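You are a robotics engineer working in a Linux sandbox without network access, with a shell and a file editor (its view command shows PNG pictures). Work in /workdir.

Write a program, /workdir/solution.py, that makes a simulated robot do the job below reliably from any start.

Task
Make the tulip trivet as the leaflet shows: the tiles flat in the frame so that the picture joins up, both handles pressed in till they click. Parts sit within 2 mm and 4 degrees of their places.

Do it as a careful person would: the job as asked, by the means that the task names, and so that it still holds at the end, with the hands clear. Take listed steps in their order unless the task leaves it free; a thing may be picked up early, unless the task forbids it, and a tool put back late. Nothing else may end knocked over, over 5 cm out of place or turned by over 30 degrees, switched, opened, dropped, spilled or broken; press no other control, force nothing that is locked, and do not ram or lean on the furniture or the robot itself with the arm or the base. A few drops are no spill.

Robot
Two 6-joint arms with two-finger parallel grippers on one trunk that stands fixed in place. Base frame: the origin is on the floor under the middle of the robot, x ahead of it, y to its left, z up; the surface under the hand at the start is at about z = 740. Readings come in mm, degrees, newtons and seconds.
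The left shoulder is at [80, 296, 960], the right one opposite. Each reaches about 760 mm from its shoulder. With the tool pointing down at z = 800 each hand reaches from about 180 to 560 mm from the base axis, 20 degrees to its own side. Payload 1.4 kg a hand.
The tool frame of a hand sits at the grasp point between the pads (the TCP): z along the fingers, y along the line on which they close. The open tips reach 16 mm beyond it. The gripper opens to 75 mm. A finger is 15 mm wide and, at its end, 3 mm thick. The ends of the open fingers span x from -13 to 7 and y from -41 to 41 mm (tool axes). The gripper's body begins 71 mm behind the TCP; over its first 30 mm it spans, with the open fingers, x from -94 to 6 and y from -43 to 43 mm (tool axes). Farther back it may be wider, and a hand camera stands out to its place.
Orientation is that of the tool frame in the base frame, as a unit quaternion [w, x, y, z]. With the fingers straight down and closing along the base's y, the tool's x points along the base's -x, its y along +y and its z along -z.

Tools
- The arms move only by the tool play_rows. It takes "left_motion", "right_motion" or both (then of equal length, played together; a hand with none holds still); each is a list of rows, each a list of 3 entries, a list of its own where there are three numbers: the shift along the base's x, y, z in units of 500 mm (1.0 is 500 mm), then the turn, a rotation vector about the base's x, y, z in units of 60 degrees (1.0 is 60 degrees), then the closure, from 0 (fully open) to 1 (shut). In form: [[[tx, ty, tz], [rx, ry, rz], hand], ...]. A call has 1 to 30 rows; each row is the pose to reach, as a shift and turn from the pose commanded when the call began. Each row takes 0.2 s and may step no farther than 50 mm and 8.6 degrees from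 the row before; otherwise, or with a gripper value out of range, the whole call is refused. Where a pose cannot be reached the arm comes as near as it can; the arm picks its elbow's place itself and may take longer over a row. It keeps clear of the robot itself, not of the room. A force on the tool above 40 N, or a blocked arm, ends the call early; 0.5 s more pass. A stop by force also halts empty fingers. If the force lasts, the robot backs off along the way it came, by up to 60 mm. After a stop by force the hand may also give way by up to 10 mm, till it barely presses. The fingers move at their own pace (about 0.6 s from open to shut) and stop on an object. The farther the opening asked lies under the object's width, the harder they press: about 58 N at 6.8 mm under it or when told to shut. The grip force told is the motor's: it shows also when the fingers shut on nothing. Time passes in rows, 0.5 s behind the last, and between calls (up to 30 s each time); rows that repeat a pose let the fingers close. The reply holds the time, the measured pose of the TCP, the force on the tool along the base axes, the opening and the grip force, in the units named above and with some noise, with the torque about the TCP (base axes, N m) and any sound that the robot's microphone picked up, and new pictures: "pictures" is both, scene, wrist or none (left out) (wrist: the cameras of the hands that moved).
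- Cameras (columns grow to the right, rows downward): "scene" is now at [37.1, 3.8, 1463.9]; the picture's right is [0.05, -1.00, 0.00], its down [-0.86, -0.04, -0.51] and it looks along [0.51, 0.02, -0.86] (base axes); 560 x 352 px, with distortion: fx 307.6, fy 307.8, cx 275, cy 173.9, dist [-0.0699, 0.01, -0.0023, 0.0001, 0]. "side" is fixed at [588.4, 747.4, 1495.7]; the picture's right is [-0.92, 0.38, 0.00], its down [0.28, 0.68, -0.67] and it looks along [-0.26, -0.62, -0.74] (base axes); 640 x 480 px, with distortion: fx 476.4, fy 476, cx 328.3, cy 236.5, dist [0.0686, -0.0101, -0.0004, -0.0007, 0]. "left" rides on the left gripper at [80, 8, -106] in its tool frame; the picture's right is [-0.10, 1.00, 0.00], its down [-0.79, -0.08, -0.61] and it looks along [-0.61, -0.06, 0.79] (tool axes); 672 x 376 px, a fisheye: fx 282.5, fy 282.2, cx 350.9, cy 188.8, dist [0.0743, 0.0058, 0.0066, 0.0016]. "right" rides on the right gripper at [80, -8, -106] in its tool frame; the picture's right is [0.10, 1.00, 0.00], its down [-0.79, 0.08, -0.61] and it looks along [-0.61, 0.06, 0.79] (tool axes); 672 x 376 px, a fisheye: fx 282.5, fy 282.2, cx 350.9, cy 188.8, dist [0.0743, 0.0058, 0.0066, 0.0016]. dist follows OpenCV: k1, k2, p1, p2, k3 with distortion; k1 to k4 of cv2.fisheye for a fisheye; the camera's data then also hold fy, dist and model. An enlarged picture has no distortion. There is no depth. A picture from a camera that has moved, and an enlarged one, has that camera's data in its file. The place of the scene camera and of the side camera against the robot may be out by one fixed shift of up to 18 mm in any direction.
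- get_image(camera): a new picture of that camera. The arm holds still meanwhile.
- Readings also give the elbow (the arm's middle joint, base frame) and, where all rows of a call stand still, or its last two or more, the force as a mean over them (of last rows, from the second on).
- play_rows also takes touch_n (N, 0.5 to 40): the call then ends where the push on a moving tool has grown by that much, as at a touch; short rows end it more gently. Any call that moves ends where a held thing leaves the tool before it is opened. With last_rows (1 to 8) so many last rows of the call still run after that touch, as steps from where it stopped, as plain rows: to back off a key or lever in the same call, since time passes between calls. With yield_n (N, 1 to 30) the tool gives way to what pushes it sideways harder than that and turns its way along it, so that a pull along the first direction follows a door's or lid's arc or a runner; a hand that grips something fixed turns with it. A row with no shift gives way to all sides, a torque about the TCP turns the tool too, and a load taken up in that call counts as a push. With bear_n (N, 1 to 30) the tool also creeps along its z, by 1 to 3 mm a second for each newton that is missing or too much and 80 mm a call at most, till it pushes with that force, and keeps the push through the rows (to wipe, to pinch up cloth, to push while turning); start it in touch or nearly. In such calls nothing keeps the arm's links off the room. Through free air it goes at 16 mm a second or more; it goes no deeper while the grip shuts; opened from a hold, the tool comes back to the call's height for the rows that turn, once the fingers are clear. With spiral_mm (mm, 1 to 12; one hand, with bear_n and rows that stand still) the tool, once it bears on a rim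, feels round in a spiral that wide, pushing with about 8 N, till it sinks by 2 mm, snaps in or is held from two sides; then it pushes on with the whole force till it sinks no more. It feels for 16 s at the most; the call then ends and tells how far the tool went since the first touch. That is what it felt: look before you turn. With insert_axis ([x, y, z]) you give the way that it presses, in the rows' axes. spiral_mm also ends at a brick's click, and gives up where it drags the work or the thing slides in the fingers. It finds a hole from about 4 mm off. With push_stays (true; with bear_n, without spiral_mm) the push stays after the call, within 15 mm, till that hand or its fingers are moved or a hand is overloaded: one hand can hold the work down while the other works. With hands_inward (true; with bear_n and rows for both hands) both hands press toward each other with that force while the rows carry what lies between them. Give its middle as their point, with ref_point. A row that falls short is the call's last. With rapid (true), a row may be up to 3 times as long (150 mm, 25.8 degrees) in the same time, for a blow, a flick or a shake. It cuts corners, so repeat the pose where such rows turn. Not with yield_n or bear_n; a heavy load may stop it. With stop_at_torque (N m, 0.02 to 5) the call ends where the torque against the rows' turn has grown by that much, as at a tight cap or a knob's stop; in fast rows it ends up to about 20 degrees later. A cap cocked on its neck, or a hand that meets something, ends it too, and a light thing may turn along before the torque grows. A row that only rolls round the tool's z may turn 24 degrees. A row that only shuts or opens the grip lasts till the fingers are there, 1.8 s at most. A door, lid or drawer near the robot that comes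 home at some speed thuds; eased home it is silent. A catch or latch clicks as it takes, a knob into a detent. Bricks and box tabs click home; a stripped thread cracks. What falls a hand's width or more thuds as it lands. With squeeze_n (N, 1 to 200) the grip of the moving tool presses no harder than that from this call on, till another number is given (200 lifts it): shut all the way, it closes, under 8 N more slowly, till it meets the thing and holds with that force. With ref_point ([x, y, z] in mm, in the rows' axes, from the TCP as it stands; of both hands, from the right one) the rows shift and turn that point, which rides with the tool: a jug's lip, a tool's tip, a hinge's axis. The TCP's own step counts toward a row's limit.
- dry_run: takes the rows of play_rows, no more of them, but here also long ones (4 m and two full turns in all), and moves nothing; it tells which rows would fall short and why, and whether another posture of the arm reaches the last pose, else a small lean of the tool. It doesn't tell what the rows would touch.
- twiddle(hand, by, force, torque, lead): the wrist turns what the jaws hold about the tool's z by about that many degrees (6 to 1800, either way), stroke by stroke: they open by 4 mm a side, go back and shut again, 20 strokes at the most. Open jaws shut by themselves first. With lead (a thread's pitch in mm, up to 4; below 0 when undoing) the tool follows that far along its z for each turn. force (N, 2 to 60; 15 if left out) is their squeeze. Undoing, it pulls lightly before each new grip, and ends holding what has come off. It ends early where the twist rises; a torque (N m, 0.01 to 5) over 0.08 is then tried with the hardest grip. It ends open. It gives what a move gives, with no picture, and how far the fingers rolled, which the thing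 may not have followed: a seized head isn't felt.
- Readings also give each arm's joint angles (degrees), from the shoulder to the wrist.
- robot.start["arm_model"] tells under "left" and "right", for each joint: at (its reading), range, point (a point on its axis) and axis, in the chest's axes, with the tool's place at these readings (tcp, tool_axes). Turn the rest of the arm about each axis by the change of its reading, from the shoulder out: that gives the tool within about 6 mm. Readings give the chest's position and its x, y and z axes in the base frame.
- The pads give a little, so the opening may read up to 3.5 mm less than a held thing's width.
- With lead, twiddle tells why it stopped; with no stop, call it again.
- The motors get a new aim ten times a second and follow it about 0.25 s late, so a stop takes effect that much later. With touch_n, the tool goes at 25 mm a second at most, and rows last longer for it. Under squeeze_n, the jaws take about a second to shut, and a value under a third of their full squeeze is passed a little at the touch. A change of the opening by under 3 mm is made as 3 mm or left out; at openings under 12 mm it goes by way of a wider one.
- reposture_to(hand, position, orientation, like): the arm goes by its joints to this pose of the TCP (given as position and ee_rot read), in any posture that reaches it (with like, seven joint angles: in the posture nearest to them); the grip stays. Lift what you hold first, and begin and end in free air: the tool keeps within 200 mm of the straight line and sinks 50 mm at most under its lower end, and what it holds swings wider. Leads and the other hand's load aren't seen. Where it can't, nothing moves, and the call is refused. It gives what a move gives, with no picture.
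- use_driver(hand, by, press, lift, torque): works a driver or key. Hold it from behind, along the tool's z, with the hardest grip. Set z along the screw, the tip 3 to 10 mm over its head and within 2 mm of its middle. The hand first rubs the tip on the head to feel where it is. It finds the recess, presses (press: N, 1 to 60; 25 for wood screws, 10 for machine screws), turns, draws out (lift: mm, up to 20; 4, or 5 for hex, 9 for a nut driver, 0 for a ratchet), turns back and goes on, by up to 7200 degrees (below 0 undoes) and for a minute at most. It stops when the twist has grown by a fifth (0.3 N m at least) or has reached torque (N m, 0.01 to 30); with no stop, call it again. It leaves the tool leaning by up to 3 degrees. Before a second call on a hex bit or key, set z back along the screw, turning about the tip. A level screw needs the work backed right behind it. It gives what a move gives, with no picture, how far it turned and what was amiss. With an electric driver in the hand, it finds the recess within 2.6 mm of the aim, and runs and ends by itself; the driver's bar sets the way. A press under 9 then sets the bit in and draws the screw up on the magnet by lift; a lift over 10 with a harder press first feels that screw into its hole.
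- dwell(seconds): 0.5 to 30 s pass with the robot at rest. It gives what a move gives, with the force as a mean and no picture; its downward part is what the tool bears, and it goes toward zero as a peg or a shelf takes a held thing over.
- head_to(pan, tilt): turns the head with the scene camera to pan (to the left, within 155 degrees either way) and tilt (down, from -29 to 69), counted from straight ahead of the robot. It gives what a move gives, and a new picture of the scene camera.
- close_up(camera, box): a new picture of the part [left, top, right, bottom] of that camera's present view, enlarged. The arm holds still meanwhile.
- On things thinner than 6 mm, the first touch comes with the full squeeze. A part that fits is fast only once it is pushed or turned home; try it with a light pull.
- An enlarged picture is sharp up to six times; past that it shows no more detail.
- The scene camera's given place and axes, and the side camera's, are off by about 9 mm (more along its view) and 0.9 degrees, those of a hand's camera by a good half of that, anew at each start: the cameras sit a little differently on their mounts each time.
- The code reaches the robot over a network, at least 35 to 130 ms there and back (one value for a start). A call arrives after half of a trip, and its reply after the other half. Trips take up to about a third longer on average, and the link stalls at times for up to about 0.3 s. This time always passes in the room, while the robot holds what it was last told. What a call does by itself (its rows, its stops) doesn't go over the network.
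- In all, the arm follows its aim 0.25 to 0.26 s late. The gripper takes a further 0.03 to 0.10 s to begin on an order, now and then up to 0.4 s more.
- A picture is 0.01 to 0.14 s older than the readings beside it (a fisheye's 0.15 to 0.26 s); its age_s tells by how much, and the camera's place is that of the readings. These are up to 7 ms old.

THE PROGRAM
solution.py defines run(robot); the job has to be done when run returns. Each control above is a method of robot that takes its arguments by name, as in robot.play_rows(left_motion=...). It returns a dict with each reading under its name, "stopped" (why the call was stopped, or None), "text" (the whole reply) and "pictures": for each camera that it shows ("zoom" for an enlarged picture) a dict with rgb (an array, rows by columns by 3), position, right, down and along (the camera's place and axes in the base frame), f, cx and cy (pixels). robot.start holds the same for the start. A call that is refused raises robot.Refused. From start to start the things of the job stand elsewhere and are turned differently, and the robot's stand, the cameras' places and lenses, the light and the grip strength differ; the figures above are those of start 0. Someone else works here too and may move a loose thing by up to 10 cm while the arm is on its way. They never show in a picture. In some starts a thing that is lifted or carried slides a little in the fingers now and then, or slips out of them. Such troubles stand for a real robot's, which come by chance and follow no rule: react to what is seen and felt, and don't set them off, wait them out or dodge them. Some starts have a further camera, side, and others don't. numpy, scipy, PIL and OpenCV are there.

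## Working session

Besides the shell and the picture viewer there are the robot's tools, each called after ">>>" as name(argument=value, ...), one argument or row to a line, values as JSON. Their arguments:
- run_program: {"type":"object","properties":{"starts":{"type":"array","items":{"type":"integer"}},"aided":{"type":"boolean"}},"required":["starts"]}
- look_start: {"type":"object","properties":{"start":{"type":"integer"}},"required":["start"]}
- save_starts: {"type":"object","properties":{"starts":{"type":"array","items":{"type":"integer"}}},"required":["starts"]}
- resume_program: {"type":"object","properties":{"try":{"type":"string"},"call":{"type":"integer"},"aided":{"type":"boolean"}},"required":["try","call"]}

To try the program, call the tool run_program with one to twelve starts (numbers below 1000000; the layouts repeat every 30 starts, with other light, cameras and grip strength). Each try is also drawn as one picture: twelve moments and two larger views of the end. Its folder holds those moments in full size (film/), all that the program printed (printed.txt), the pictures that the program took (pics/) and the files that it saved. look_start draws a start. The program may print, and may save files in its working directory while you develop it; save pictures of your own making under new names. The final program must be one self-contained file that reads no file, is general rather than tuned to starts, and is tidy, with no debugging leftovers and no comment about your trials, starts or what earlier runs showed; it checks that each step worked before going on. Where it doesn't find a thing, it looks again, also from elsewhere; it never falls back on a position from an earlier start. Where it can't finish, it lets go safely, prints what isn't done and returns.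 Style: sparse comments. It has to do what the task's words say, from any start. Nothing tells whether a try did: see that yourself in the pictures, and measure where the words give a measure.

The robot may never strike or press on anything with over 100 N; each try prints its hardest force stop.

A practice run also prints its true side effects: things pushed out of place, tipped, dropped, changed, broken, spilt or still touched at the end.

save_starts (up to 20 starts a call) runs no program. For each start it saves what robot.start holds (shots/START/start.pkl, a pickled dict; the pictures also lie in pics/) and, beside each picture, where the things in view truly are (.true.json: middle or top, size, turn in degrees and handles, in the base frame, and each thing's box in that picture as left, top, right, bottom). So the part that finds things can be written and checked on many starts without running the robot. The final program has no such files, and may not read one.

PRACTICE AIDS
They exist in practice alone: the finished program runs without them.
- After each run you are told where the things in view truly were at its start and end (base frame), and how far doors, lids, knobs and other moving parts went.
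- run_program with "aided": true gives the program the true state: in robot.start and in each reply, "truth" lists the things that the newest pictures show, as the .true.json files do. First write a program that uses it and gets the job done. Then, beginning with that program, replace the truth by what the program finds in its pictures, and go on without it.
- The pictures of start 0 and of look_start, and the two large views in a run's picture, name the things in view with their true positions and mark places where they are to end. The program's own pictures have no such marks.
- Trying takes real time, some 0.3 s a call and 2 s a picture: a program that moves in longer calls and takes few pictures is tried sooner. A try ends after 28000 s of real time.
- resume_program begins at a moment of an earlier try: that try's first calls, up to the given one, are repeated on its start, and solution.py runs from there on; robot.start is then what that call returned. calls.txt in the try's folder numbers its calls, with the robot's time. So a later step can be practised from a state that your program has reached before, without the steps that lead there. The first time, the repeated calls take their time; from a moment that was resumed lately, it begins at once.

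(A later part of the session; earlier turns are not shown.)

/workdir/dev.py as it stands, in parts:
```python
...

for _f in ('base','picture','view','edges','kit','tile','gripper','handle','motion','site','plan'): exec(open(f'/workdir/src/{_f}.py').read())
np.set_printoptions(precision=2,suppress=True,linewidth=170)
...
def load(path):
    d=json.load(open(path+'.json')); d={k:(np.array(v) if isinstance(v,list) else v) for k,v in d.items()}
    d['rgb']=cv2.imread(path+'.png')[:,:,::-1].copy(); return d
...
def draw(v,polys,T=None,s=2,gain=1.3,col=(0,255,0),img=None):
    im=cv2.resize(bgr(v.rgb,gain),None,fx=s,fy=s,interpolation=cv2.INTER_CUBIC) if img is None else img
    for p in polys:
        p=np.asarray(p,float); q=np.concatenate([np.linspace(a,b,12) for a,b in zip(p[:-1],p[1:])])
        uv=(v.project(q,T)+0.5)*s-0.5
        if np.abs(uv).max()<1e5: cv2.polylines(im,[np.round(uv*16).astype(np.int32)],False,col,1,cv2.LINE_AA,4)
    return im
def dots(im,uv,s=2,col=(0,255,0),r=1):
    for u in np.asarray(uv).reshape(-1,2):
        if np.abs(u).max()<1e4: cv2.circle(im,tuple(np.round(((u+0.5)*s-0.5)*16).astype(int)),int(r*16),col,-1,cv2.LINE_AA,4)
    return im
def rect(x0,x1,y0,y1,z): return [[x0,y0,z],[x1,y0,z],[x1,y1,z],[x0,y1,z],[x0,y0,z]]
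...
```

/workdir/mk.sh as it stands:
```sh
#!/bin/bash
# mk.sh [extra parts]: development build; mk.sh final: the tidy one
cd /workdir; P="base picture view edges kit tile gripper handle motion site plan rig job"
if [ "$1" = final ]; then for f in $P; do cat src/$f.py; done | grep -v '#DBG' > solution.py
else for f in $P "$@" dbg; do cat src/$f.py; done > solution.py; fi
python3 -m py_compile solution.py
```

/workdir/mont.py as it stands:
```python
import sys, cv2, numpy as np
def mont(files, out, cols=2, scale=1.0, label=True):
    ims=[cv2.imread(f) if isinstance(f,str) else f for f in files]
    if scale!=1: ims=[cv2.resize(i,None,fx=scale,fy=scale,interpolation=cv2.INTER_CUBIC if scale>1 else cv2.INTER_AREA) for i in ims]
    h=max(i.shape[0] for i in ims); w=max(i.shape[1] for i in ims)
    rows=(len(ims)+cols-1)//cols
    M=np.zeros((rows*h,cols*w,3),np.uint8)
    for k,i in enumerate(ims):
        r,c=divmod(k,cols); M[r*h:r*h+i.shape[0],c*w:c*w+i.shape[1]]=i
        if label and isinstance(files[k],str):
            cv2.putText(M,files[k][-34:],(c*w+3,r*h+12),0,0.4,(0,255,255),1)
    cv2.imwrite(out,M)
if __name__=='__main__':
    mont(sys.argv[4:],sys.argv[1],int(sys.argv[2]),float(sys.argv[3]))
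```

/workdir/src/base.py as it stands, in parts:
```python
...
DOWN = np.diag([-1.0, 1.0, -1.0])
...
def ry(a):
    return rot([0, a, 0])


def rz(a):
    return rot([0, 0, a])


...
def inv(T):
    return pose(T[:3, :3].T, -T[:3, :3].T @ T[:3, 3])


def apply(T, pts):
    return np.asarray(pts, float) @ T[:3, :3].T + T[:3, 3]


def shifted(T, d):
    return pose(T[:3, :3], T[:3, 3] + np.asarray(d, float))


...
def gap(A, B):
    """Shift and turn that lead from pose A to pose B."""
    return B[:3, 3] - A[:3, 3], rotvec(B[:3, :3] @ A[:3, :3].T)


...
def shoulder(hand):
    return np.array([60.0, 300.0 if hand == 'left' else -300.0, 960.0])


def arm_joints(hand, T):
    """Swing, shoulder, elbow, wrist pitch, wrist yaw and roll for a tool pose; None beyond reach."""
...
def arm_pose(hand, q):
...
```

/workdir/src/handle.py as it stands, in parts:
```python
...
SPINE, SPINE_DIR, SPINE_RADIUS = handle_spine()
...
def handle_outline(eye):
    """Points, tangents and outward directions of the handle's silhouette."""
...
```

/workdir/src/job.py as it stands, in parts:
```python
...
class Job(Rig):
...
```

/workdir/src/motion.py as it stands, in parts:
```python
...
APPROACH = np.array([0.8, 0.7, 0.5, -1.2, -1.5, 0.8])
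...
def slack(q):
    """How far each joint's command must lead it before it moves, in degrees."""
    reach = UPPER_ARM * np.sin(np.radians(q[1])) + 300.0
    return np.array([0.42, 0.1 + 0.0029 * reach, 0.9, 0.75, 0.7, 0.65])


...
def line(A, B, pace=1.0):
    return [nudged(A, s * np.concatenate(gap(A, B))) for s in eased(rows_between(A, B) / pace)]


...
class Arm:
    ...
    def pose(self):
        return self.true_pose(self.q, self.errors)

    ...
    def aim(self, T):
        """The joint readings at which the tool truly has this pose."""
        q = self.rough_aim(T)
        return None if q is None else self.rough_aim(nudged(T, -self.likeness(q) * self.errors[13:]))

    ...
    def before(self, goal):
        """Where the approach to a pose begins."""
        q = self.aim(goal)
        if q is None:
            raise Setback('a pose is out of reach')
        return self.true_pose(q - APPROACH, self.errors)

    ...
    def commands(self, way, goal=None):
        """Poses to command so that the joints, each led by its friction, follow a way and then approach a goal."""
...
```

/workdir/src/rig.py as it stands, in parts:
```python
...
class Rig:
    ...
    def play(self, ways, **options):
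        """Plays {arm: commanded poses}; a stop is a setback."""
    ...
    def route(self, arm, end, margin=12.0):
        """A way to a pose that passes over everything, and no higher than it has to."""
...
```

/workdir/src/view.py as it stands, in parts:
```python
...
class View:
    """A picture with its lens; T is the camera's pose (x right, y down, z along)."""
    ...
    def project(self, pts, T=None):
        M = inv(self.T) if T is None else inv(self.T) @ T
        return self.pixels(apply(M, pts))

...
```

>>> run_program(
  starts=[1],
  aided=true,
)

```text
start 1: the program ran to its end; ended at 104 s after 41 calls; force stops 0; side effects: none; picture: runs/013_start1/film.png
truly, at the start (base frame, mm): yellow tulip tile middle [590.0, -303.0, 754.0], turned -80.0 degrees; red tulip tile middle [365.0, 158.0, 754.0], turned 113.0 degrees; purple tulip tile middle [526.0, 313.0, 758.0], turned 54.0 degrees; two-leaf tile middle [416.0, -215.0, 758.0], turned -49.0 degrees; stem tile middle [523.0, -230.0, 758.0], turned 180.0 degrees; one-leaf tile middle [542.0, 194.0, 758.0], turned 125.0 degrees; brass handle middle [431.0, 333.0, 759.0], turned 43.0 degrees; brass handle middle [576.0, -380.0, 754.0], turned -7.0 degrees; trivet frame middle [478.0, -20.0, 760.0], turned -90.0 degrees; kit board middle [478.0, -20.0, 752.0], turned -90.0 degrees
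truly, at the end (base frame, mm): yellow tulip tile middle [590.0, -303.0, 754.0], turned -80.0 degrees; red tulip tile middle [286.0, 78.0, 745.0], turned 133.0 degrees; purple tulip tile middle [526.0, 313.0, 758.0], turned 54.0 degrees; two-leaf tile middle [416.0, -215.0, 758.0], turned -49.0 degrees; stem tile middle [523.0, -230.0, 758.0], turned 180.0 degrees; one-leaf tile middle [542.0, 194.0, 758.0], turned 125.0 degrees; brass handle middle [431.0, 333.0, 759.0], turned 43.0 degrees; brass handle middle [576.0, -380.0, 754.0], turned -7.0 degrees; trivet frame middle [478.0, -20.0, 760.0], turned -90.0 degrees; kit board middle [478.0, -20.0, 752.0], turned -90.0 degrees; leaflet middle [730.0, -26.0, 873.0], turned -93.0 degrees
Crash Traceback (most recent call last):
  File "solution.py", line 1632, in run
    try: _run(_Spy(robot))
         ~~~~^^^^^^^^^^^^^
  File "solution.py", line 1602, in run
    Job(robot).run()
    ~~~~~~~~~~~~~~^^
  File "solution.py", line 1593, in run
    plan = self.pick(name, plan_tile)
  File "solution.py", line 1527, in pick
    self.sight(arm, name, 45)
    ~~~~~~~~~~^^^^^^^^^^^^^^^
  File "solution.py", line 1506, in sight
    raise Setback('the %s is not where it was' % name)
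<run_path>.Setback: the red tulip is not where it was

End: calls 41 real 70 cpu 7
```

```bash
cd /workdir && cat runs/013_start1/log.txt | head -60; wc -l solution.py
```

```text
  5   0 survey {'yellow': ([112.0, -283.0, 8.0], 18), 'red tu': ([-114.0, 178.0, 6.0], 16), 'purple': ([49.0, 334.0, 8.0], 0), 'two-le': ([-61.0, -196.0, 8.0], 1), 'one-le': ([64.0, 214.0, 10.0], 1), 'stem': ([46.0, -211.0, 8.0], 0), 'first ': ([-32.0, 365.0, 1.0], 94), 'second': ([92.0, -377.0, -3.0], 90)}
  6   0   go left [-0.32 -0.43 -2.70] [0.02 0.05 -0.16] [0.00 0.00 0.00 0.00 0.00 0.00]
  8   0   mount left 0.95 [1.03 0.00 -1.15] [-0.08 -0.02 0.32]
  8   1   kit left 0.89 [-9.3 -4.4 -1.56] [1.54 6.4 0.76] [0.19 0.17 0.27 0.03 0.10 0.04]
  9   2   go left [-0.09 -0.25 0.08] [-0.12 -0.08 0.01] [0.06 -0.15 -0.23 0.34 0.00 0.05]
 10   2   kit left 0.99 [-1.29 2.14 -1.56] [0.19 0.02 -0.14] [0.17 0.28 0.33 0.05 0.09 0.04]
 11   3   go left [-1.75 1.76 -1.70] [0.22 0.53 0.00] [0.08 -0.08 -0.32 0.46 0.03 0.03]
 12   3   kit left 0.93 [-0.20 -1.94 0.78] [0.16 -0.43 0.09] [0.21 0.14 0.34 0.06 0.10 0.06]
 12   4   errors left [-0.76 0.16 0.49 5.8 -0.53 1.44 18.8 -7.9 -3.3 1.07 0.46 0.75 -0.44 -0.19 -0.89 0.37 0.12 -0.18 0.04]
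 14   4   go right [-1.52 -0.11 -2.05] [-0.17 0.52 0.19] [0.00 0.00 0.00 0.00 0.00 0.00]
 16   4   mount right 0.94 [1.67 -4.1 0.75] [-0.29 0.28 -0.29]
 16   5   kit right 0.96 [-16.3 -11.4 -0.11] [-0.17 -1.70 -4.2] [0.19 0.25 0.21 0.05 0.08 0.04]
 17   6   go right [-0.67 -0.62 -1.76] [-0.26 0.35 -0.14] [-0.05 -0.24 -0.05 -0.10 0.03 -0.08]
 18   6   kit right 0.99 [0.55 -1.04 -1.33] [-0.15 0.00 -0.00] [0.15 0.35 0.31 0.05 0.10 0.05]
 19   7   go right [-0.72 0.08 0.20] [-0.21 0.01 0.21] [-0.04 -0.45 -0.05 -0.20 0.05 -0.00]
 20   7   kit right 0.93 [-0.25 1.35 1.02] [-0.03 -0.49 -0.03] [0.22 0.14 0.31 0.05 0.10 0.05]
 20   8   errors right [-0.68 -0.24 0.33 -1.76 -0.99 -3.4 -22.8 -8.2 0.06 1.13 0.43 0.84 -0.42 -0.18 0.61 0.55 -0.02 -0.21 -0.01]
 20   8 plan red tulip right 4.16 67.00 lean 10.00 True
 21   8   go right [-0.12 0.27 -0.30] [0.26 0.11 -0.01] [-0.13 -0.41 -0.06 -0.31 0.16 -0.09]
 22   8   kit right 1.00 [-0.30 -0.05 0.24] [-0.13 -0.51 0.03] [0.74 2.58 2.90 0.36 0.71 0.17]
 22  10   spot red tulip 0.97 [0.20 -0.41 1.20] [0.85 -0.12 0.22]
 22  10 plan red tulip right 3.54 67.00 lean 10.00 True
 23  10   go right [-0.88 -2.85 -2.32] [-0.66 0.39 0.07] [-0.10 -0.25 -0.41 0.00 0.01 -0.08]
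 24  10   kit right 1.00 [0.03 -0.62 -0.89] [-0.05 -0.30 -0.00] [0.43 0.54 2.15 0.22 0.56 0.19]
 24  12   spot red tulip 0.96 [-0.08 0.09 -0.15] [0.26 0.12 0.03]
 24  12   at grip [-0.68 -3.6 -2.27] [-0.93 0.24 0.00]
 25  12   go right [1.66 1.65 1.09] [0.31 -0.35 -0.04] [-0.05 -0.39 -0.45 -0.36 -0.04 -0.17]
 26  12   kit right 0.99 [-0.14 0.26 -0.39] [-0.00 -0.27 0.19] [0.44 0.53 2.20 0.23 0.56 0.14]
 26  14   spot red tulip 0.97 [0.02 0.08 -0.53] [-0.21 -0.05 0.01]
 26  14   at grip [1.69 1.73 1.77] [0.53 -0.35 0.03]
 27  14   go right [-0.97 -1.02 -6.2] [-0.29 0.28 -0.04] [-0.04 -0.50 -0.11 -0.26 0.08 -0.19]
 28  14   kit right 1.00 [0.02 0.51 1.17] [0.31 -0.42 0.02] [0.50 0.53 2.41 0.21 0.66 0.24]
 28  16   spot red tulip 0.96 [-0.00 0.08 -0.67] [0.01 -0.18 -0.10]
 28  16   at grip [-0.78 -0.70 -4.2] [-0.12 0.24 0.03]
 29  16   go right [0.80 0.17 3.5] [0.22 -0.09 -0.02] [-0.04 -0.90 -0.26 0.01 0.01 -0.14]
 30  16   kit right 0.97 [-0.49 -0.57 -3.2] [-0.23 -0.15 0.09] [0.33 0.42 1.59 0.17 0.41 0.13]
 30  18   spot red tulip 0.96 [0.03 -0.08 1.48] [0.06 0.14 0.13]
 30  18   at grip [0.56 -0.40 0.71] [-0.06 0.01 -0.14]
 31  18   gripped 53.10 20.70
 32  18   go right [-1.09 -0.63 -0.21] [-0.17 -0.00 0.08] [0.01 -0.60 -0.32 -0.06 -0.02 -0.17]
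 33  18   kit right 0.76 [-1.46 2.16 -3.1] [0.21 -0.14 -0.07] [0.14 0.48 0.46 0.13 0.26 0.05]
 33  20   spot red tulip 0.94 [1.25 0.90 -0.17] [-0.00 -0.73 0.02]
 34  20   go right [0.74 0.16 0.04] [0.02 0.06 -0.06] [-0.07 -0.55 -0.47 -0.07 0.06 -0.15]
 36  20 plan red tulip left 0.82 67.00 lean 20.00 False
 40  20   go left [0.69 -1.15 0.69] [0.07 -0.18 -0.07] [-0.01 -0.16 -0.45 0.25 0.12 0.10]
 41  20   kit left 0.77 [-1.73 -2.74 -3.1] [-0.30 0.14 0.09] [0.22 0.58 0.50 0.08 0.26 0.04]
 41  22   spot red tulip 0.21 [3.7 -60.8 -41.8] [11.8 5.2 -51.9]
 41  22 Crash Traceback (most recent call last):
  File "solution.py", line 1632, in run
    try: _run(_Spy(robot))
         ~~~~^^^^^^^^^^^^^
  File "solution.py", line 1602, in run
    Job(robot).run()
    ~~~~~~~~~~~~~~^^
  File "solution.py", line 1593, in run
    plan = self.pick(name, plan_tile)
  File "solution.py", line 1527, in pick
    self.sight(arm, name, 45)
    ~~~~~~~~~~^^^^^^^^^^^^^^^
  File "solution.py", line 1506, in sight
1635 solution.py
```

```bash
cd /workdir && cat >> dev.py <<'E'
for _f in ('rig','job'): exec(open(f'/workdir/src/{_f}.py').read())
def log(*a): pass
def keep(*a,**k): pass
def kept(run):
    K=pickle.load(open(glob.glob(f'/workdir/runs/{run:03d}_*/kept.pkl' if isinstance(run,int) else f'/workdir/runs/{run}/kept.pkl')[0],'rb')); return K
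def kview(k):
    rgb=cv2.imdecode(k['png'],1); p=dict(rgb=rgb,f=k['f'][0],fy=k['f'][1],cx=k['c'][0],cy=k['c'][1],dist=k['dist'],model='fisheye' if k['fisheye'] else None,right=[1,0,0],down=[0,1,0],along=[0,0,1],position=[0,0,0])
    v=View(p,k['cam'])
    if k['mask'] is not None: v.mask=np.unpackbits(k['mask'])[:v.h*v.w].reshape(v.h,v.w)>0
    return v
def kdraw(k,s=1.5,gain=1.3):
    v=kview(k); t=k['tag']
    if t=='kit': im=draw(v,[rect(-69,69,-127,127,14),rect(-100,100,-370,370,0)]+[rect(x-27.6,x+27.6,y-27.6,y+27.6,14) for x in (-29,29) for y in (-58,0,58)],k['K'],s,gain)
    elif t=='tile':
        im=draw(v,[rect(-27,27,-27,27,0)],k['T'],s,gain,col=(255,0,0))
        if k['M'] is not None: im=draw(v,[rect(-27,27,-27,27,0)],k['M'],s,gain,img=im)
    elif t=='handle':
        im=draw(v,[SPINE[:len(SPINE)//2],SPINE[len(SPINE)//2:]],k['T'],s,gain,col=(255,0,0))
        if k['M'] is not None: dots(im,v.project(handle_outline(apply(inv(k['M']),v.T[:3,3]))[0],k['M']),s,r=0.8)
    else: im=draw(v,[],None,s,gain)
    if v.mask is not None:
        cs,_=cv2.findContours(cv2.resize(v.mask.astype(np.uint8),im.shape[1::-1],interpolation=cv2.INTER_NEAREST),cv2.RETR_LIST,cv2.CHAIN_APPROX_SIMPLE); cv2.drawContours(im,cs,-1,(0,0,255),1)
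    cv2.putText(im,'%s %.2f'%(t,k.get('share',0)),(5,20),0,0.6,(0,255,255),2); return im
E
cat > sk.py <<'E'
exec(open('dev.py').read())
K=kept(sys.argv[1] if '_' in sys.argv[1] else int(sys.argv[1])); idx=list(map(int,sys.argv[2:]))
mont([kdraw(K[i],1.2 if len(idx)>1 else 2) for i in idx],'v/a.png',2 if len(idx)>1 else 1)
E
python3 sk.py 13 8 17 18 21; python3 - <<'E'
import pickle,numpy as np
np.set_printoptions(precision=2,suppress=True,linewidth=170)
for r in ('011_start1','011_start3'):
    O=pickle.load(open(f'/workdir/runs/{r}/out.pkl','rb'))
    for P in (520,330):
        for n in 'abcdefg':
            D=[[o for o in O if o['P']==P and o['name']==n and o['h']==h] for h in ('left','right')]
            print(r,P,n,np.sqrt(np.mean([np.var([o['dq'] for o in d],0,ddof=1) for d in D],0)),np.mean([o['dq'] for o in D[0]],0),np.sqrt(np.mean([np.var([o['d'] for o in d],0,ddof=1) for d in D],0)))
E
```

```text
011_start1 520 a [0.08 0.17 0.27 0.21 0.09 0.07] [ 0.03 -0.01  0.35 -0.05 -0.05 -0.26] [0.59 0.29 0.67]
011_start1 520 b [0.08 0.12 0.12 0.11 0.14 0.08] [-0.    0.02  0.3  -0.14  0.02 -0.09] [0.48 0.5  0.83]
011_start1 520 c [0.08 0.14 0.18 0.19 0.15 0.09] [ 0.02  0.01  0.38 -0.15 -0.07 -0.2 ] [0.56 0.28 0.92]
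011_start1 520 d [0.06 0.12 0.15 0.17 0.09 0.09] [ 0.02 -0.03  0.43 -0.19 -0.09 -0.19] [0.58 0.35 0.71]
011_start1 520 e [0.1  0.19 0.18 0.19 0.13 0.09] [-0.02  0.18  0.54 -0.27  0.06 -0.18] [0.51 0.62 1.51]
011_start1 520 f [0.05 0.13 0.25 0.18 0.14 0.12] [ 0.06  0.04  0.58 -0.33 -0.07 -0.21] [0.8  0.59 0.69]
011_start1 520 g [0.07 0.12 0.27 0.22 0.13 0.09] [-0.01  0.02  0.25 -0.08 -0.02 -0.23] [0.4  0.46 0.63]
011_start1 330 a [0.07 0.15 0.24 0.21 0.07 0.1 ] [-0.05  0.15  0.33 -0.18  0.1  -0.3 ] [0.66 0.24 0.58]
011_start1 330 b [0.09 0.12 0.15 0.16 0.07 0.08] [-0.14  0.3   0.24 -0.14  0.18 -0.14] [0.55 0.43 0.7 ]
011_start1 330 c [0.09 0.13 0.13 0.1  0.13 0.18] [-0.01  0.36  0.2  -0.14  0.16 -0.15] [0.65 0.35 0.53]
011_start1 330 d [0.11 0.13 0.14 0.15 0.12 0.14] [ 0.01  0.29  0.32 -0.23  0.05 -0.19] [0.58 0.45 0.55]
011_start1 330 e [0.13 0.1  0.16 0.15 0.11 0.18] [-0.02  0.28  0.29 -0.27  0.11 -0.18] [0.69 0.66 0.65]
011_start1 330 f [0.1  0.09 0.12 0.1  0.12 0.15] [ 0.05  0.31  0.41 -0.4   0.15  0.01] [0.49 0.46 0.58]
011_start1 330 g [0.09 0.12 0.18 0.18 0.06 0.14] [-0.01  0.19  0.35 -0.35  0.06 -0.2 ] [0.48 0.45 0.45]
011_start3 520 a [0.06 0.1  0.2  0.17 0.09 0.13] [-0.04  0.19  0.29  0.17 -0.1  -0.19] [0.53 0.43 0.94]
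011_start3 520 b [0.06 0.2  0.34 0.31 0.09 0.14] [ 0.02  0.18  0.25  0.06 -0.19 -0.2 ] [0.45 0.49 0.75]
011_start3 520 c [0.05 0.08 0.11 0.11 0.07 0.09] [ 0.    0.1   0.38 -0.01 -0.14 -0.22] [0.5  0.35 0.73]
011_start3 520 d [0.05 0.12 0.21 0.22 0.06 0.09] [ 0.02  0.18  0.37  0.01 -0.22 -0.2 ] [0.48 0.32 0.9 ]
011_start3 520 e [0.08 0.2  0.22 0.21 0.14 0.08] [ 0.06  0.16  0.28  0.13 -0.29 -0.22] [0.38 0.49 1.37]
011_start3 520 f [0.05 0.12 0.17 0.14 0.1  0.13] [ 0.07  0.2   0.47 -0.17 -0.28 -0.26] [0.49 0.43 1.15]
011_start3 520 g [0.04 0.11 0.2  0.19 0.07 0.08] [ 0.05  0.15  0.27  0.06 -0.26 -0.32] [0.44 0.22 0.56]
011_start3 330 a [0.09 0.08 0.14 0.17 0.11 0.09] [ 0.03  0.29  0.22  0.09 -0.15 -0.27] [0.3  0.36 0.26]
011_start3 330 b [0.05 0.22 0.14 0.14 0.11 0.1 ] [-0.13  0.29  0.32 -0.09  0.06 -0.23] [0.4  0.37 0.74]
011_start3 330 c [0.08 0.1  0.11 0.13 0.08 0.14] [ 0.01  0.02  0.5  -0.27 -0.07 -0.23] [0.46 0.37 0.35]
011_start3 330 d [0.07 0.1  0.13 0.16 0.09 0.12] [-0.    0.1   0.46 -0.2  -0.06 -0.18] [0.22 0.17 0.26]
011_start3 330 e [0.07 0.16 0.13 0.15 0.08 0.12] [-0.06  0.22  0.34 -0.06 -0.01 -0.17] [0.38 0.32 0.53]
011_start3 330 f [0.07 0.1  0.08 0.13 0.1  0.14] [ 0.02  0.21  0.5  -0.33 -0.09 -0.13] [0.44 0.43 0.57]
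011_start3 330 g [0.08 0.17 0.13 0.13 0.07 0.1 ] [ 0.03  0.24  0.43 -0.13 -0.01 -0.11] [0.47 0.26 0.54]
```

View /workdir/v/a.png

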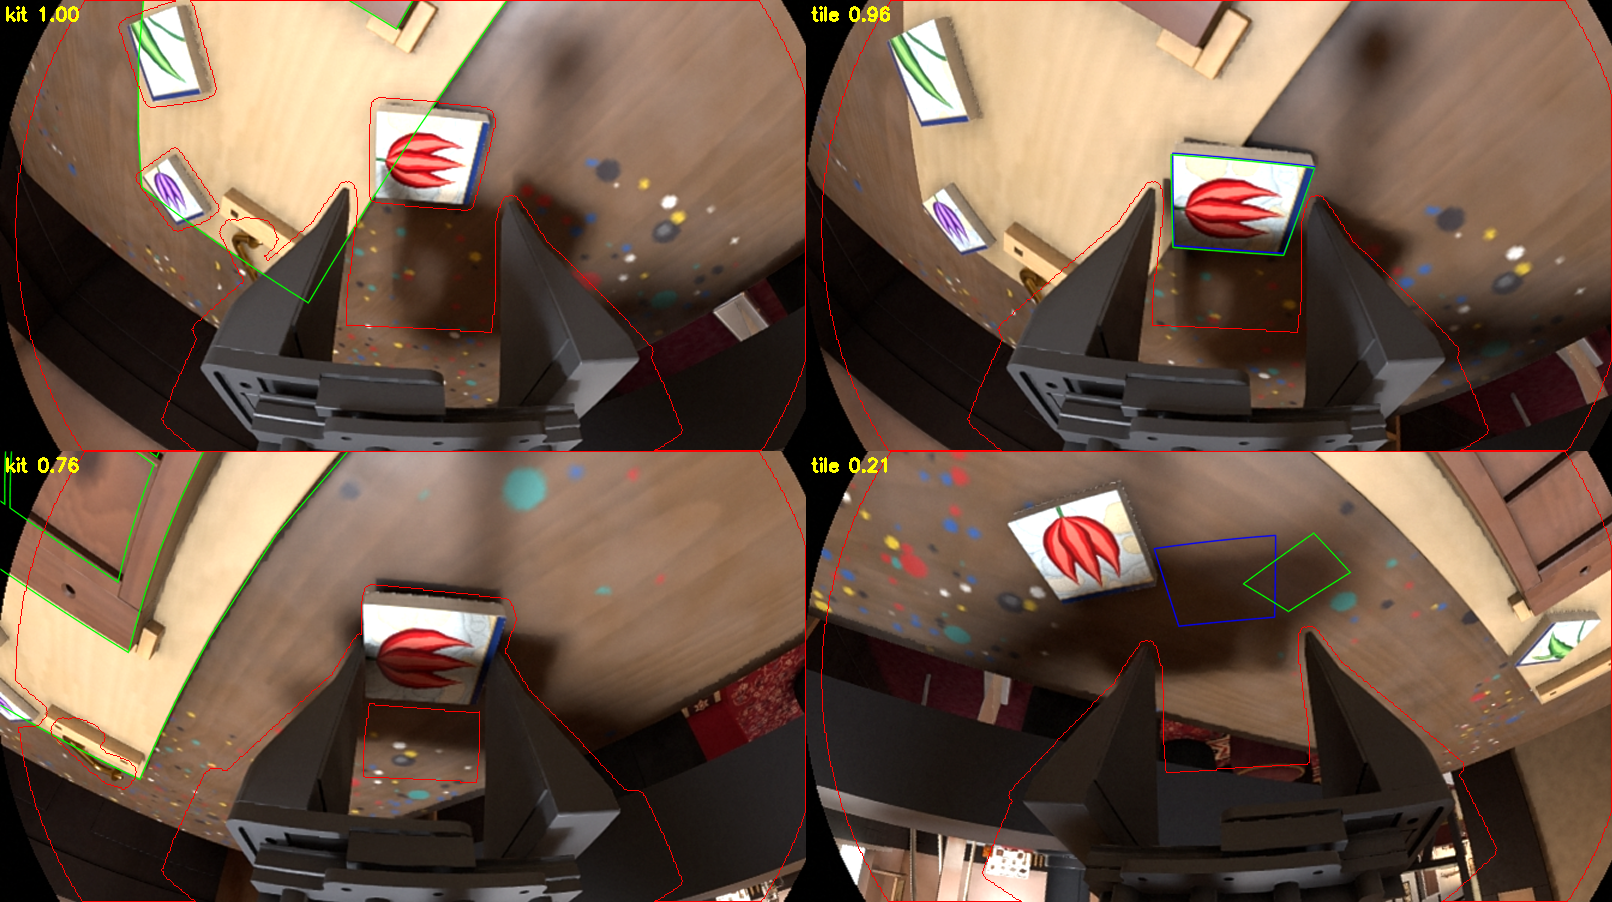

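```bash
cd /workdir && cat > src/e8.py <<'E'


def run(robot):
    J=Job(robot); rng=np.random.default_rng(1); out=[]
    for a in J.arms: a.base=pose(None,[-478,0,-753])
    sg=np.sign(APPROACH)
    for r,lean in ((550,24),(480,8),(600,36)):
        G={a:a.base@pose(rz(-s*25)@ry(-lean)@DOWN,shoulder(a.hand)*[1,1,0]+rz(-s*8)@[r,0,830]) for a,s in zip(J.arms,(1,-1))}
        J.play({a:a.commands(J.route(a,G[a])) for a in J.arms})
        for name,amp,back,take,prof in (('cur',0,0,0,0),('g',1,[.4,.75,1,1],[.5,.9],[1/6]*6),('slow',1,[.3,.6,.85,1,1,1],[.3,.55,.75,.9],[1/6]*6),('big',2,[.4,.75,1,1],[.5,.9],[.2,.27,.22,.15,.08,.05,.03]),
                                   ('fast',1.5,[.4,.75,1,1],[.5,1],[1/3]*3),('long',1.5,[.4,.75,1,1],[.5,.9],[1/14]*14),('one',1.0,[.4,.75,1,1],[.6,1],[1.0])):
            for rep in range(7):
                d=rng.uniform(-2,2,3); ways={}; Q={}
                for a in J.arms:
                    goal=shifted(G[a],d); q=Q[a]=a.aim(goal)
                    if name=='cur': ways[a]=a.commands(line(a.pose,a.before(goal),0.5),goal); continue
                    b=slack(q)*sg; q0=q-amp*APPROACH; c=arm_joints(a.hand,a.command)
                    way=[c+(q0-b-c)*t for t in back]+[q0-b+2*b*t for t in take]+[q0+b+amp*APPROACH*t for t in np.cumsum(prof)]
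                    ways[a]=[arm_pose(a.hand,w) for w in way+way[-1:]]
                J.play(ways)
                for a in J.arms: out.append(dict(h=a.hand,P=r,name=name,q=Q[a],dq=a.q-Q[a],raw=J.reply[a.hand+'_joint angles'],d=np.concatenate(gap(arm_pose(a.hand,Q[a]),a.read))))
    pickle.dump(out,open('out.pkl','wb'))
E
./mk.sh e8; cat > t_rep.py <<'E'
import pickle,numpy as np,sys,glob
np.set_printoptions(precision=2,suppress=True,linewidth=170)
OO=[pickle.load(open(f,'rb')) for f in glob.glob(f'/workdir/runs/{sys.argv[1]}_*/out.pkl')]
for P in dict.fromkeys(o['P'] for o in OO[0]):
    print(P,[o['q'] for o in OO[0] if o['P']==P][0])
    for n in dict.fromkeys(o['name'] for o in OO[0]):
        D=[[o for o in O if o['P']==P and o['name']==n and o['h']==h] for h in ('left','right') for O in OO]
        print('  ',n.ljust(5),'sd q',np.sqrt(np.mean([np.var([o['dq'] for o in d],0,ddof=1) for d in D],0)),'mean q',np.mean([o['dq'] for d in D for o in d],0),'sd x',np.sqrt(np.mean([np.var([o['d'] for o in d],0,ddof=1) for d in D],0)))
E
```

```text
(no output)
```

>>> run_program(
  starts=[1,2],
  aided=true,
)

```text
start 1: the program ran to its end; ended at 513 s after 150 calls; force stops 0; side effects: none; picture: runs/014_start1/film.png
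truly, at the start (base frame, mm): yellow tulip tile middle [590.0, -303.0, 754.0], turned -80.0 degrees; red tulip tile middle [365.0, 158.0, 754.0], turned 113.0 degrees; purple tulip tile middle [526.0, 313.0, 758.0], turned 54.0 degrees; two-leaf tile middle [416.0, -215.0, 758.0], turned -49.0 degrees; stem tile middle [523.0, -230.0, 758.0], turned 180.0 degrees; one-leaf tile middle [542.0, 194.0, 758.0], turned 125.0 degrees; brass handle middle [431.0, 333.0, 759.0], turned 43.0 degrees; brass handle middle [576.0, -380.0, 754.0], turned -7.0 degrees; trivet frame middle [478.0, -20.0, 760.0], turned -90.0 degrees; kit board middle [478.0, -20.0, 752.0], turned -90.0 degrees
truly, at the end (base frame, mm): yellow tulip tile middle [590.0, -303.0, 754.0], turned -80.0 degrees; red tulip tile middle [365.0, 158.0, 754.0], turned 113.0 degrees; purple tulip tile middle [526.0, 313.0, 758.0], turned 54.0 degrees; two-leaf tile middle [416.0, -215.0, 758.0], turned -49.0 degrees; stem tile middle [523.0, -230.0, 758.0], turned 180.0 degrees; one-leaf tile middle [542.0, 194.0, 758.0], turned 125.0 degrees; brass handle middle [431.0, 333.0, 759.0], turned 43.0 degrees; brass handle middle [576.0, -380.0, 754.0], turned -7.0 degrees; leaflet middle [730.0, -26.0, 873.0], turned -93.0 degrees; trivet frame middle [478.0, -20.0, 760.0], turned -90.0 degrees; kit board middle [478.0, -20.0, 752.0], turned -90.0 degrees
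End: calls 150 real 266 cpu 2

start 2: the program ran to its end; ended at 522 s after 150 calls; force stops 0; side effects: none; picture: runs/014_start2/film.png
truly, at the start (base frame, mm): yellow tulip tile middle [575.0, -340.0, 758.0], turned -63.0 degrees; red tulip tile middle [424.0, 173.0, 758.0], turned 149.0 degrees; purple tulip tile middle [554.0, 282.0, 758.0], turned -115.0 degrees; two-leaf tile middle [475.0, -239.0, 758.0], turned 82.0 degrees; stem tile middle [548.0, -248.0, 758.0], turned 4.0 degrees; one-leaf tile middle [513.0, 158.0, 758.0], turned -25.0 degrees; brass handle middle [411.0, 320.0, 759.0], turned -124.0 degrees; brass handle middle [475.0, -330.0, 759.0], turned 3.0 degrees
truly, at the end (base frame, mm): yellow tulip tile middle [575.0, -340.0, 758.0], turned -63.0 degrees; red tulip tile middle [424.0, 173.0, 758.0], turned 149.0 degrees; purple tulip tile middle [554.0, 282.0, 758.0], turned -115.0 degrees; two-leaf tile middle [475.0, -239.0, 758.0], turned 82.0 degrees; stem tile middle [548.0, -248.0, 758.0], turned 4.0 degrees; one-leaf tile middle [513.0, 158.0, 758.0], turned -25.0 degrees; brass handle middle [411.0, 320.0, 759.0], turned -124.0 degrees; brass handle middle [475.0, -330.0, 759.0], turned 3.0 degrees; leaflet middle [753.0, 44.0, 873.0], turned -87.0 degrees; trivet frame middle [478.0, -20.0, 760.0], turned -90.0 degrees; kit board middle [478.0, -20.0, 752.0], turned -90.0 degrees
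End: calls 150 real 275 cpu 2
```

```bash
cd /workdir && python3 t_rep.py 014
```

```text
550 [ -6.93  58.    52.75  45.87  -7.31 -16.6 ]
   cur   sd q [0.07 0.26 0.29 0.28 0.16 0.12] mean q [-0.01  0.32  0.49 -0.02 -0.06  0.06] sd x [1.   0.56 2.35 0.15 0.31 0.11]
   g     sd q [0.07 0.27 0.42 0.24 0.13 0.09] mean q [-0.03  0.2   0.71 -0.1  -0.03  0.04] sd x [1.53 0.53 2.4  0.14 0.37 0.08]
   slow  sd q [0.06 0.17 0.38 0.25 0.13 0.12] mean q [-0.02  0.23  0.44  0.05 -0.02  0.01] sd x [1.18 0.49 1.86 0.1  0.28 0.1 ]
   big   sd q [0.07 0.16 0.27 0.23 0.09 0.1 ] mean q [-0.03  0.12  0.58 -0.14 -0.03  0.04] sd x [0.92 0.54 1.6  0.08 0.25 0.1 ]
   fast  sd q [0.07 0.24 0.42 0.34 0.15 0.12] mean q [-0.01  0.15  0.43  0.07  0.03  0.02] sd x [0.9  0.66 1.46 0.13 0.27 0.1 ]
   long  sd q [0.06 0.16 0.35 0.29 0.09 0.09] mean q [-0.09  0.12  0.85 -0.23  0.02  0.09] sd x [1.36 0.55 1.92 0.11 0.32 0.08]
   one   sd q [0.1  0.36 0.54 0.39 0.16 0.11] mean q [0.04 0.28 0.39 0.14 0.07 0.01] sd x [1.4  0.74 2.91 0.15 0.39 0.09]
480 [ -8.65  56.38  54.42  61.38  -2.26 -16.19]
   cur   sd q [0.07 0.23 0.28 0.23 0.09 0.12] mean q [-0.05  0.18  0.71 -0.22  0.    0.1 ] sd x [1.02 0.49 1.61 0.1  0.28 0.1 ]
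   g     sd q [0.08 0.16 0.43 0.35 0.09 0.1 ] mean q [-0.05  0.2   0.65 -0.23 -0.01  0.08] sd x [0.92 0.57 1.26 0.08 0.24 0.1 ]
   slow  sd q [0.08 0.21 0.35 0.26 0.11 0.11] mean q [-0.01  0.15  0.75 -0.31 -0.01  0.09] sd x [0.99 0.6  1.47 0.11 0.26 0.12]
   big   sd q [0.07 0.2  0.39 0.24 0.1  0.14] mean q [-0.04  0.23  0.49 -0.13 -0.01  0.06] sd x [1.25 0.6  1.55 0.11 0.3  0.12]
   fast  sd q [0.09 0.24 0.45 0.31 0.17 0.16] mean q [-0.    0.29  0.39 -0.02 -0.01  0.11] sd x [1.38 0.64 1.56 0.17 0.33 0.12]
   long  sd q [0.08 0.2  0.3  0.23 0.16 0.13] mean q [-0.01  0.28  0.54 -0.13 -0.05  0.11] sd x [1.18 0.48 1.61 0.16 0.32 0.14]
   one   sd q [0.09 0.38 0.62 0.38 0.09 0.09] mean q [ 0.    0.34  0.25 -0.01  0.02  0.04] sd x [1.49 0.73 1.5  0.11 0.35 0.09]
600 [ -5.88  60.33  51.88  32.68 -11.2  -15.67]
   cur   sd q [0.07 0.19 0.41 0.3  0.13 0.14] mean q [-0.04  0.2   0.41  0.22  0.    0.07] sd x [1.36 0.54 2.19 0.15 0.33 0.14]
   g     sd q [0.07 0.21 0.29 0.28 0.12 0.17] mean q [-0.03  0.28  0.34  0.18 -0.02  0.07] sd x [1.15 0.53 2.14 0.15 0.34 0.14]
   slow  sd q [0.06 0.25 0.42 0.33 0.13 0.11] mean q [-0.03  0.27  0.32  0.23  0.01  0.06] sd x [0.96 0.45 1.62 0.15 0.27 0.11]
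   big   sd q [0.05 0.21 0.36 0.28 0.11 0.16] mean q [-0.01  0.25  0.39  0.11 -0.1  -0.04] sd x [1.37 0.36 2.28 0.13 0.37 0.13]
   fast  sd q [0.06 0.23 0.45 0.33 0.15 0.11] mean q [ 0.08  0.21  0.35  0.3  -0.08 -0.05] sd x [1.68 0.62 2.56 0.13 0.44 0.09]
   long  sd q [0.09 0.19 0.39 0.34 0.15 0.15] mean q [ 0.    0.31  0.39  0.15 -0.08  0.05] sd x [1.47 0.59 2.4  0.12 0.39 0.14]
   one   sd q [0.14 0.28 0.65 0.4  0.18 0.1 ] mean q [0.03 0.09 0.46 0.14 0.01 0.05] sd x [1.19 1.15 1.87 0.15 0.22 0.1 ]
```

```bash
cd /workdir && python3 - <<'E'
import pickle,numpy as np
np.set_printoptions(precision=2,suppress=True,linewidth=170)
O=pickle.load(open('runs/014_start1/out.pkl','rb'))
for h in ('left',):
  for n in ('g','big','long'):
    for o in O:
        if o['h']==h and o['P']==550 and o['name']==n: print(n,o['q'],o['dq'],np.array(o['raw']),o['d'][:3])
E
```

```text
g [ -7.14  57.62  52.72  46.26  -7.23 -16.4 ] [ 0.03  0.09  0.68 -0.46  0.15 -0.07] [  7.1  57.6   0.   53.6  45.7  82.9 -16.5] [-1.37  0.94 -4.07]
g [ -7.    58.59  51.27  46.76  -7.28 -16.53] [-0.02  0.48  0.36 -0.15 -0.05 -0.12] [  7.   59.1   0.   51.6  46.6  82.7 -16.6] [-2.13 -0.02 -6.22]
g [ -7.28  57.66  52.65  46.27  -7.17 -16.27] [ 0.03  0.79 -0.04  0.16 -0.06 -0.18] [  7.3  58.4   0.   52.6  46.4  82.8 -16.4] [-2.16  0.54 -7.24]
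g [ -7.29  58.05  52.22  46.31  -7.17 -16.27] [-0.07  0.26  1.35 -0.13  0.17  0.  ] [  7.3  58.3   0.   53.6  46.2  82.9 -16.3] [-6.43  0.62 -9.49]
g [ -7.06  58.29  51.5   46.82  -7.26 -16.48] [-0.    0.17  0.44  0.07 -0.04 -0.03] [  7.   58.5   0.   51.8  47.   82.6 -16.6] [-2.67  0.23 -3.99]
g [ -7.13  57.38  53.66  45.57  -7.23 -16.41] [ 0.01  0.13  1.39 -0.27 -0.11 -0.04] [  7.1  57.5   0.   55.1  45.2  82.6 -16.4] [-5.82  0.57 -8.36]
g [ -7.08  57.32  53.4   45.89  -7.25 -16.45] [ 0.    0.05  0.48 -0.07 -0.19 -0.1 ] [  7.1  57.4   0.   53.7  45.9  82.6 -16.6] [-2.1  -0.19 -2.93]
big [ -6.96  58.28  52.1   46.24  -7.3  -16.56] [-0.08 -0.12  0.94 -0.75  0.14 -0.08] [  7.   58.2   0.   52.8  45.7  82.8 -16.6] [-1.06 -0.16 -3.24]
big [ -7.08  57.53  53.04  46.04  -7.25 -16.46] [-0.01 -0.07  0.84 -0.56 -0.04  0.13] [  7.1  57.6   0.   53.5  45.8  82.7 -16.4] [-1.52 -0.18 -3.26]
big [ -7.25  58.69  51.13  46.76  -7.19 -16.3 ] [-0.09 -0.18  0.75 -0.5   0.06  0.06] [  7.3  58.6   0.   51.7  46.4  82.9 -16.2] [-1.14 -0.62 -1.89]
big [ -7.13  58.53  51.33  46.73  -7.23 -16.41] [ 0.03 -0.04  0.46 -0.34 -0.08  0.08] [  7.1  58.4   0.   52.1  46.2  82.7 -16.3] [-0.66  0.09 -1.8 ]
big [ -7.07  57.26  53.47  45.89  -7.25 -16.47] [-0.12  0.03  0.9  -0.26 -0.02 -0.03] [  7.2  57.2   0.   54.5  45.5  82.8 -16.5] [-3.34 -0.72 -4.79]
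big [ -6.94  58.35  51.6   46.66  -7.31 -16.59] [-0.07 -0.12  0.91 -0.48  0.08  0.05] [  7.   58.3   0.   52.5  46.2  82.7 -16.5] [-2.08 -0.26 -3.37]
big [ -7.02  57.66  53.34  45.61  -7.28 -16.51] [ 0.03  0.09  1.08 -0.38 -0.15 -0.04] [  7.   57.8   0.   54.4  45.2  82.6 -16.6] [-3.75  0.31 -6.2 ]
long [ -7.11  57.82  53.05  45.73  -7.24 -16.43] [ 0.06  0.22  0.68 -0.11 -0.17 -0.07] [  7.   58.1   0.   53.7  45.7  82.5 -16.6] [-3.24  0.51 -5.55]
long [ -7.21  58.75  51.21  46.62  -7.2  -16.34] [-0.1  -0.02  1.4  -0.95  0.1   0.06] [  7.3  58.8   0.   52.4  45.8  82.9 -16.2] [-2.68 -0.39 -6.39]
long [ -7.25  57.41  53.32  45.86  -7.18 -16.3 ] [-0.08  0.04  1.39 -0.07  0.14 -0.12] [  7.3  57.5   0.   54.6  45.9  82.9 -16.5] [-6.35  0.55 -7.68]
long [ -7.27  58.34  51.9   46.34  -7.18 -16.28] [ 0.06  0.12  1.69 -0.64 -0.14 -0.08] [  7.2  58.4   0.   53.6  45.7  82.8 -16.3] [-5.47  0.97 -9.43]
long [ -7.05  57.87  52.72  46.02  -7.26 -16.48] [-0.01 -0.05  1.01 -0.53 -0.12  0.24] [  7.   57.9   0.   53.6  45.6  82.6 -16.3] [-2.55 -0.28 -4.4 ]
long [ -6.97  58.02  52.18  46.42  -7.3  -16.56] [-0.03  0.23  0.68 -0.25 -0.01  0.11] [  7.   58.2   0.   52.9  46.2  82.7 -16.4] [-2.71 -0.08 -5.5 ]
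long [ -7.15  57.84  52.86  45.9   -7.22 -16.39] [-0.05  0.2   0.12 -0.   -0.04  0.05] [  7.2  58.1   0.   53.   45.9  82.7 -16.4] [-1.13 -0.51 -2.54]
```

```bash
cd /workdir && cat > src/e9.py <<'E'


def run(robot):
    J=Job(robot); out=[]
    for a in J.arms: a.base=pose(None,[-478,0,-753])
    sg=np.sign(APPROACH)
    def raw(a):
        j=J.reply[a.hand+'_joint angles']; return np.array([j[0],j[1],j[3],j[4],j[5],j[6]])
    G={a:a.base@pose(rz(-s*25)@ry(-24)@DOWN,shoulder(a.hand)*[1,1,0]+rz(-s*8)@[r,0,830]) for a,s,r in zip(J.arms,(1,-1),(550,490))}
    J.play({a:a.commands(J.route(a,G[a]),G[a]) for a in J.arms})
    def rec(tag):
        for a in J.arms: out.append(dict(tag=tag,h=a.hand,c=arm_joints(a.hand,a.command),q=a.q,raw=raw(a),p=a.read[:3,3]))
    rec('start')
    for k in range(3): J.play({a:[a.command] for a in J.arms}); rec('hold')
    for tag,d in (('J3',[0,0,.12,0,0,0]),('J2',[0,.12,0,0,0,0]),('J4',[0,0,0,-.12,0,0]),('all',0.12*sg)):
        for k in range(16):
            J.play({a:[arm_pose(a.hand,arm_joints(a.hand,a.command)+d)] for a in J.arms}); rec(tag)
        J.play({a:a.commands(line(a.pose,a.before(G[a]),.5),G[a]) for a in J.arms}); rec('again')
    pickle.dump(out,open('out.pkl','wb'))
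E
./mk.sh e9
```

```text
(no output)
```

>>> run_program(
  starts=[1],
  aided=true,
)

```text
start 1: the program ran to its end; ended at 75 s after 72 calls; force stops 0; side effects: none; picture: runs/015_start1/film.png
truly, at the start (base frame, mm): yellow tulip tile middle [590.0, -303.0, 754.0], turned -80.0 degrees; red tulip tile middle [365.0, 158.0, 754.0], turned 113.0 degrees; purple tulip tile middle [526.0, 313.0, 758.0], turned 54.0 degrees; two-leaf tile middle [416.0, -215.0, 758.0], turned -49.0 degrees; stem tile middle [523.0, -230.0, 758.0], turned 180.0 degrees; one-leaf tile middle [542.0, 194.0, 758.0], turned 125.0 degrees; brass handle middle [431.0, 333.0, 759.0], turned 43.0 degrees; brass handle middle [576.0, -380.0, 754.0], turned -7.0 degrees; trivet frame middle [478.0, -20.0, 760.0], turned -90.0 degrees; kit board middle [478.0, -20.0, 752.0], turned -90.0 degrees
truly, at the end (base frame, mm): yellow tulip tile middle [590.0, -303.0, 754.0], turned -80.0 degrees; red tulip tile middle [365.0, 158.0, 754.0], turned 113.0 degrees; purple tulip tile middle [526.0, 313.0, 758.0], turned 54.0 degrees; two-leaf tile middle [416.0, -215.0, 758.0], turned -49.0 degrees; stem tile middle [523.0, -230.0, 758.0], turned 180.0 degrees; one-leaf tile middle [542.0, 194.0, 758.0], turned 125.0 degrees; brass handle middle [431.0, 333.0, 759.0], turned 43.0 degrees; brass handle middle [576.0, -380.0, 754.0], turned -7.0 degrees; trivet frame middle [478.0, -20.0, 760.0], turned -90.0 degrees; kit board middle [478.0, -20.0, 752.0], turned -90.0 degrees; leaflet middle [730.0, -26.0, 873.0], turned -93.0 degrees
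End: calls 72 real 43 cpu 1
```

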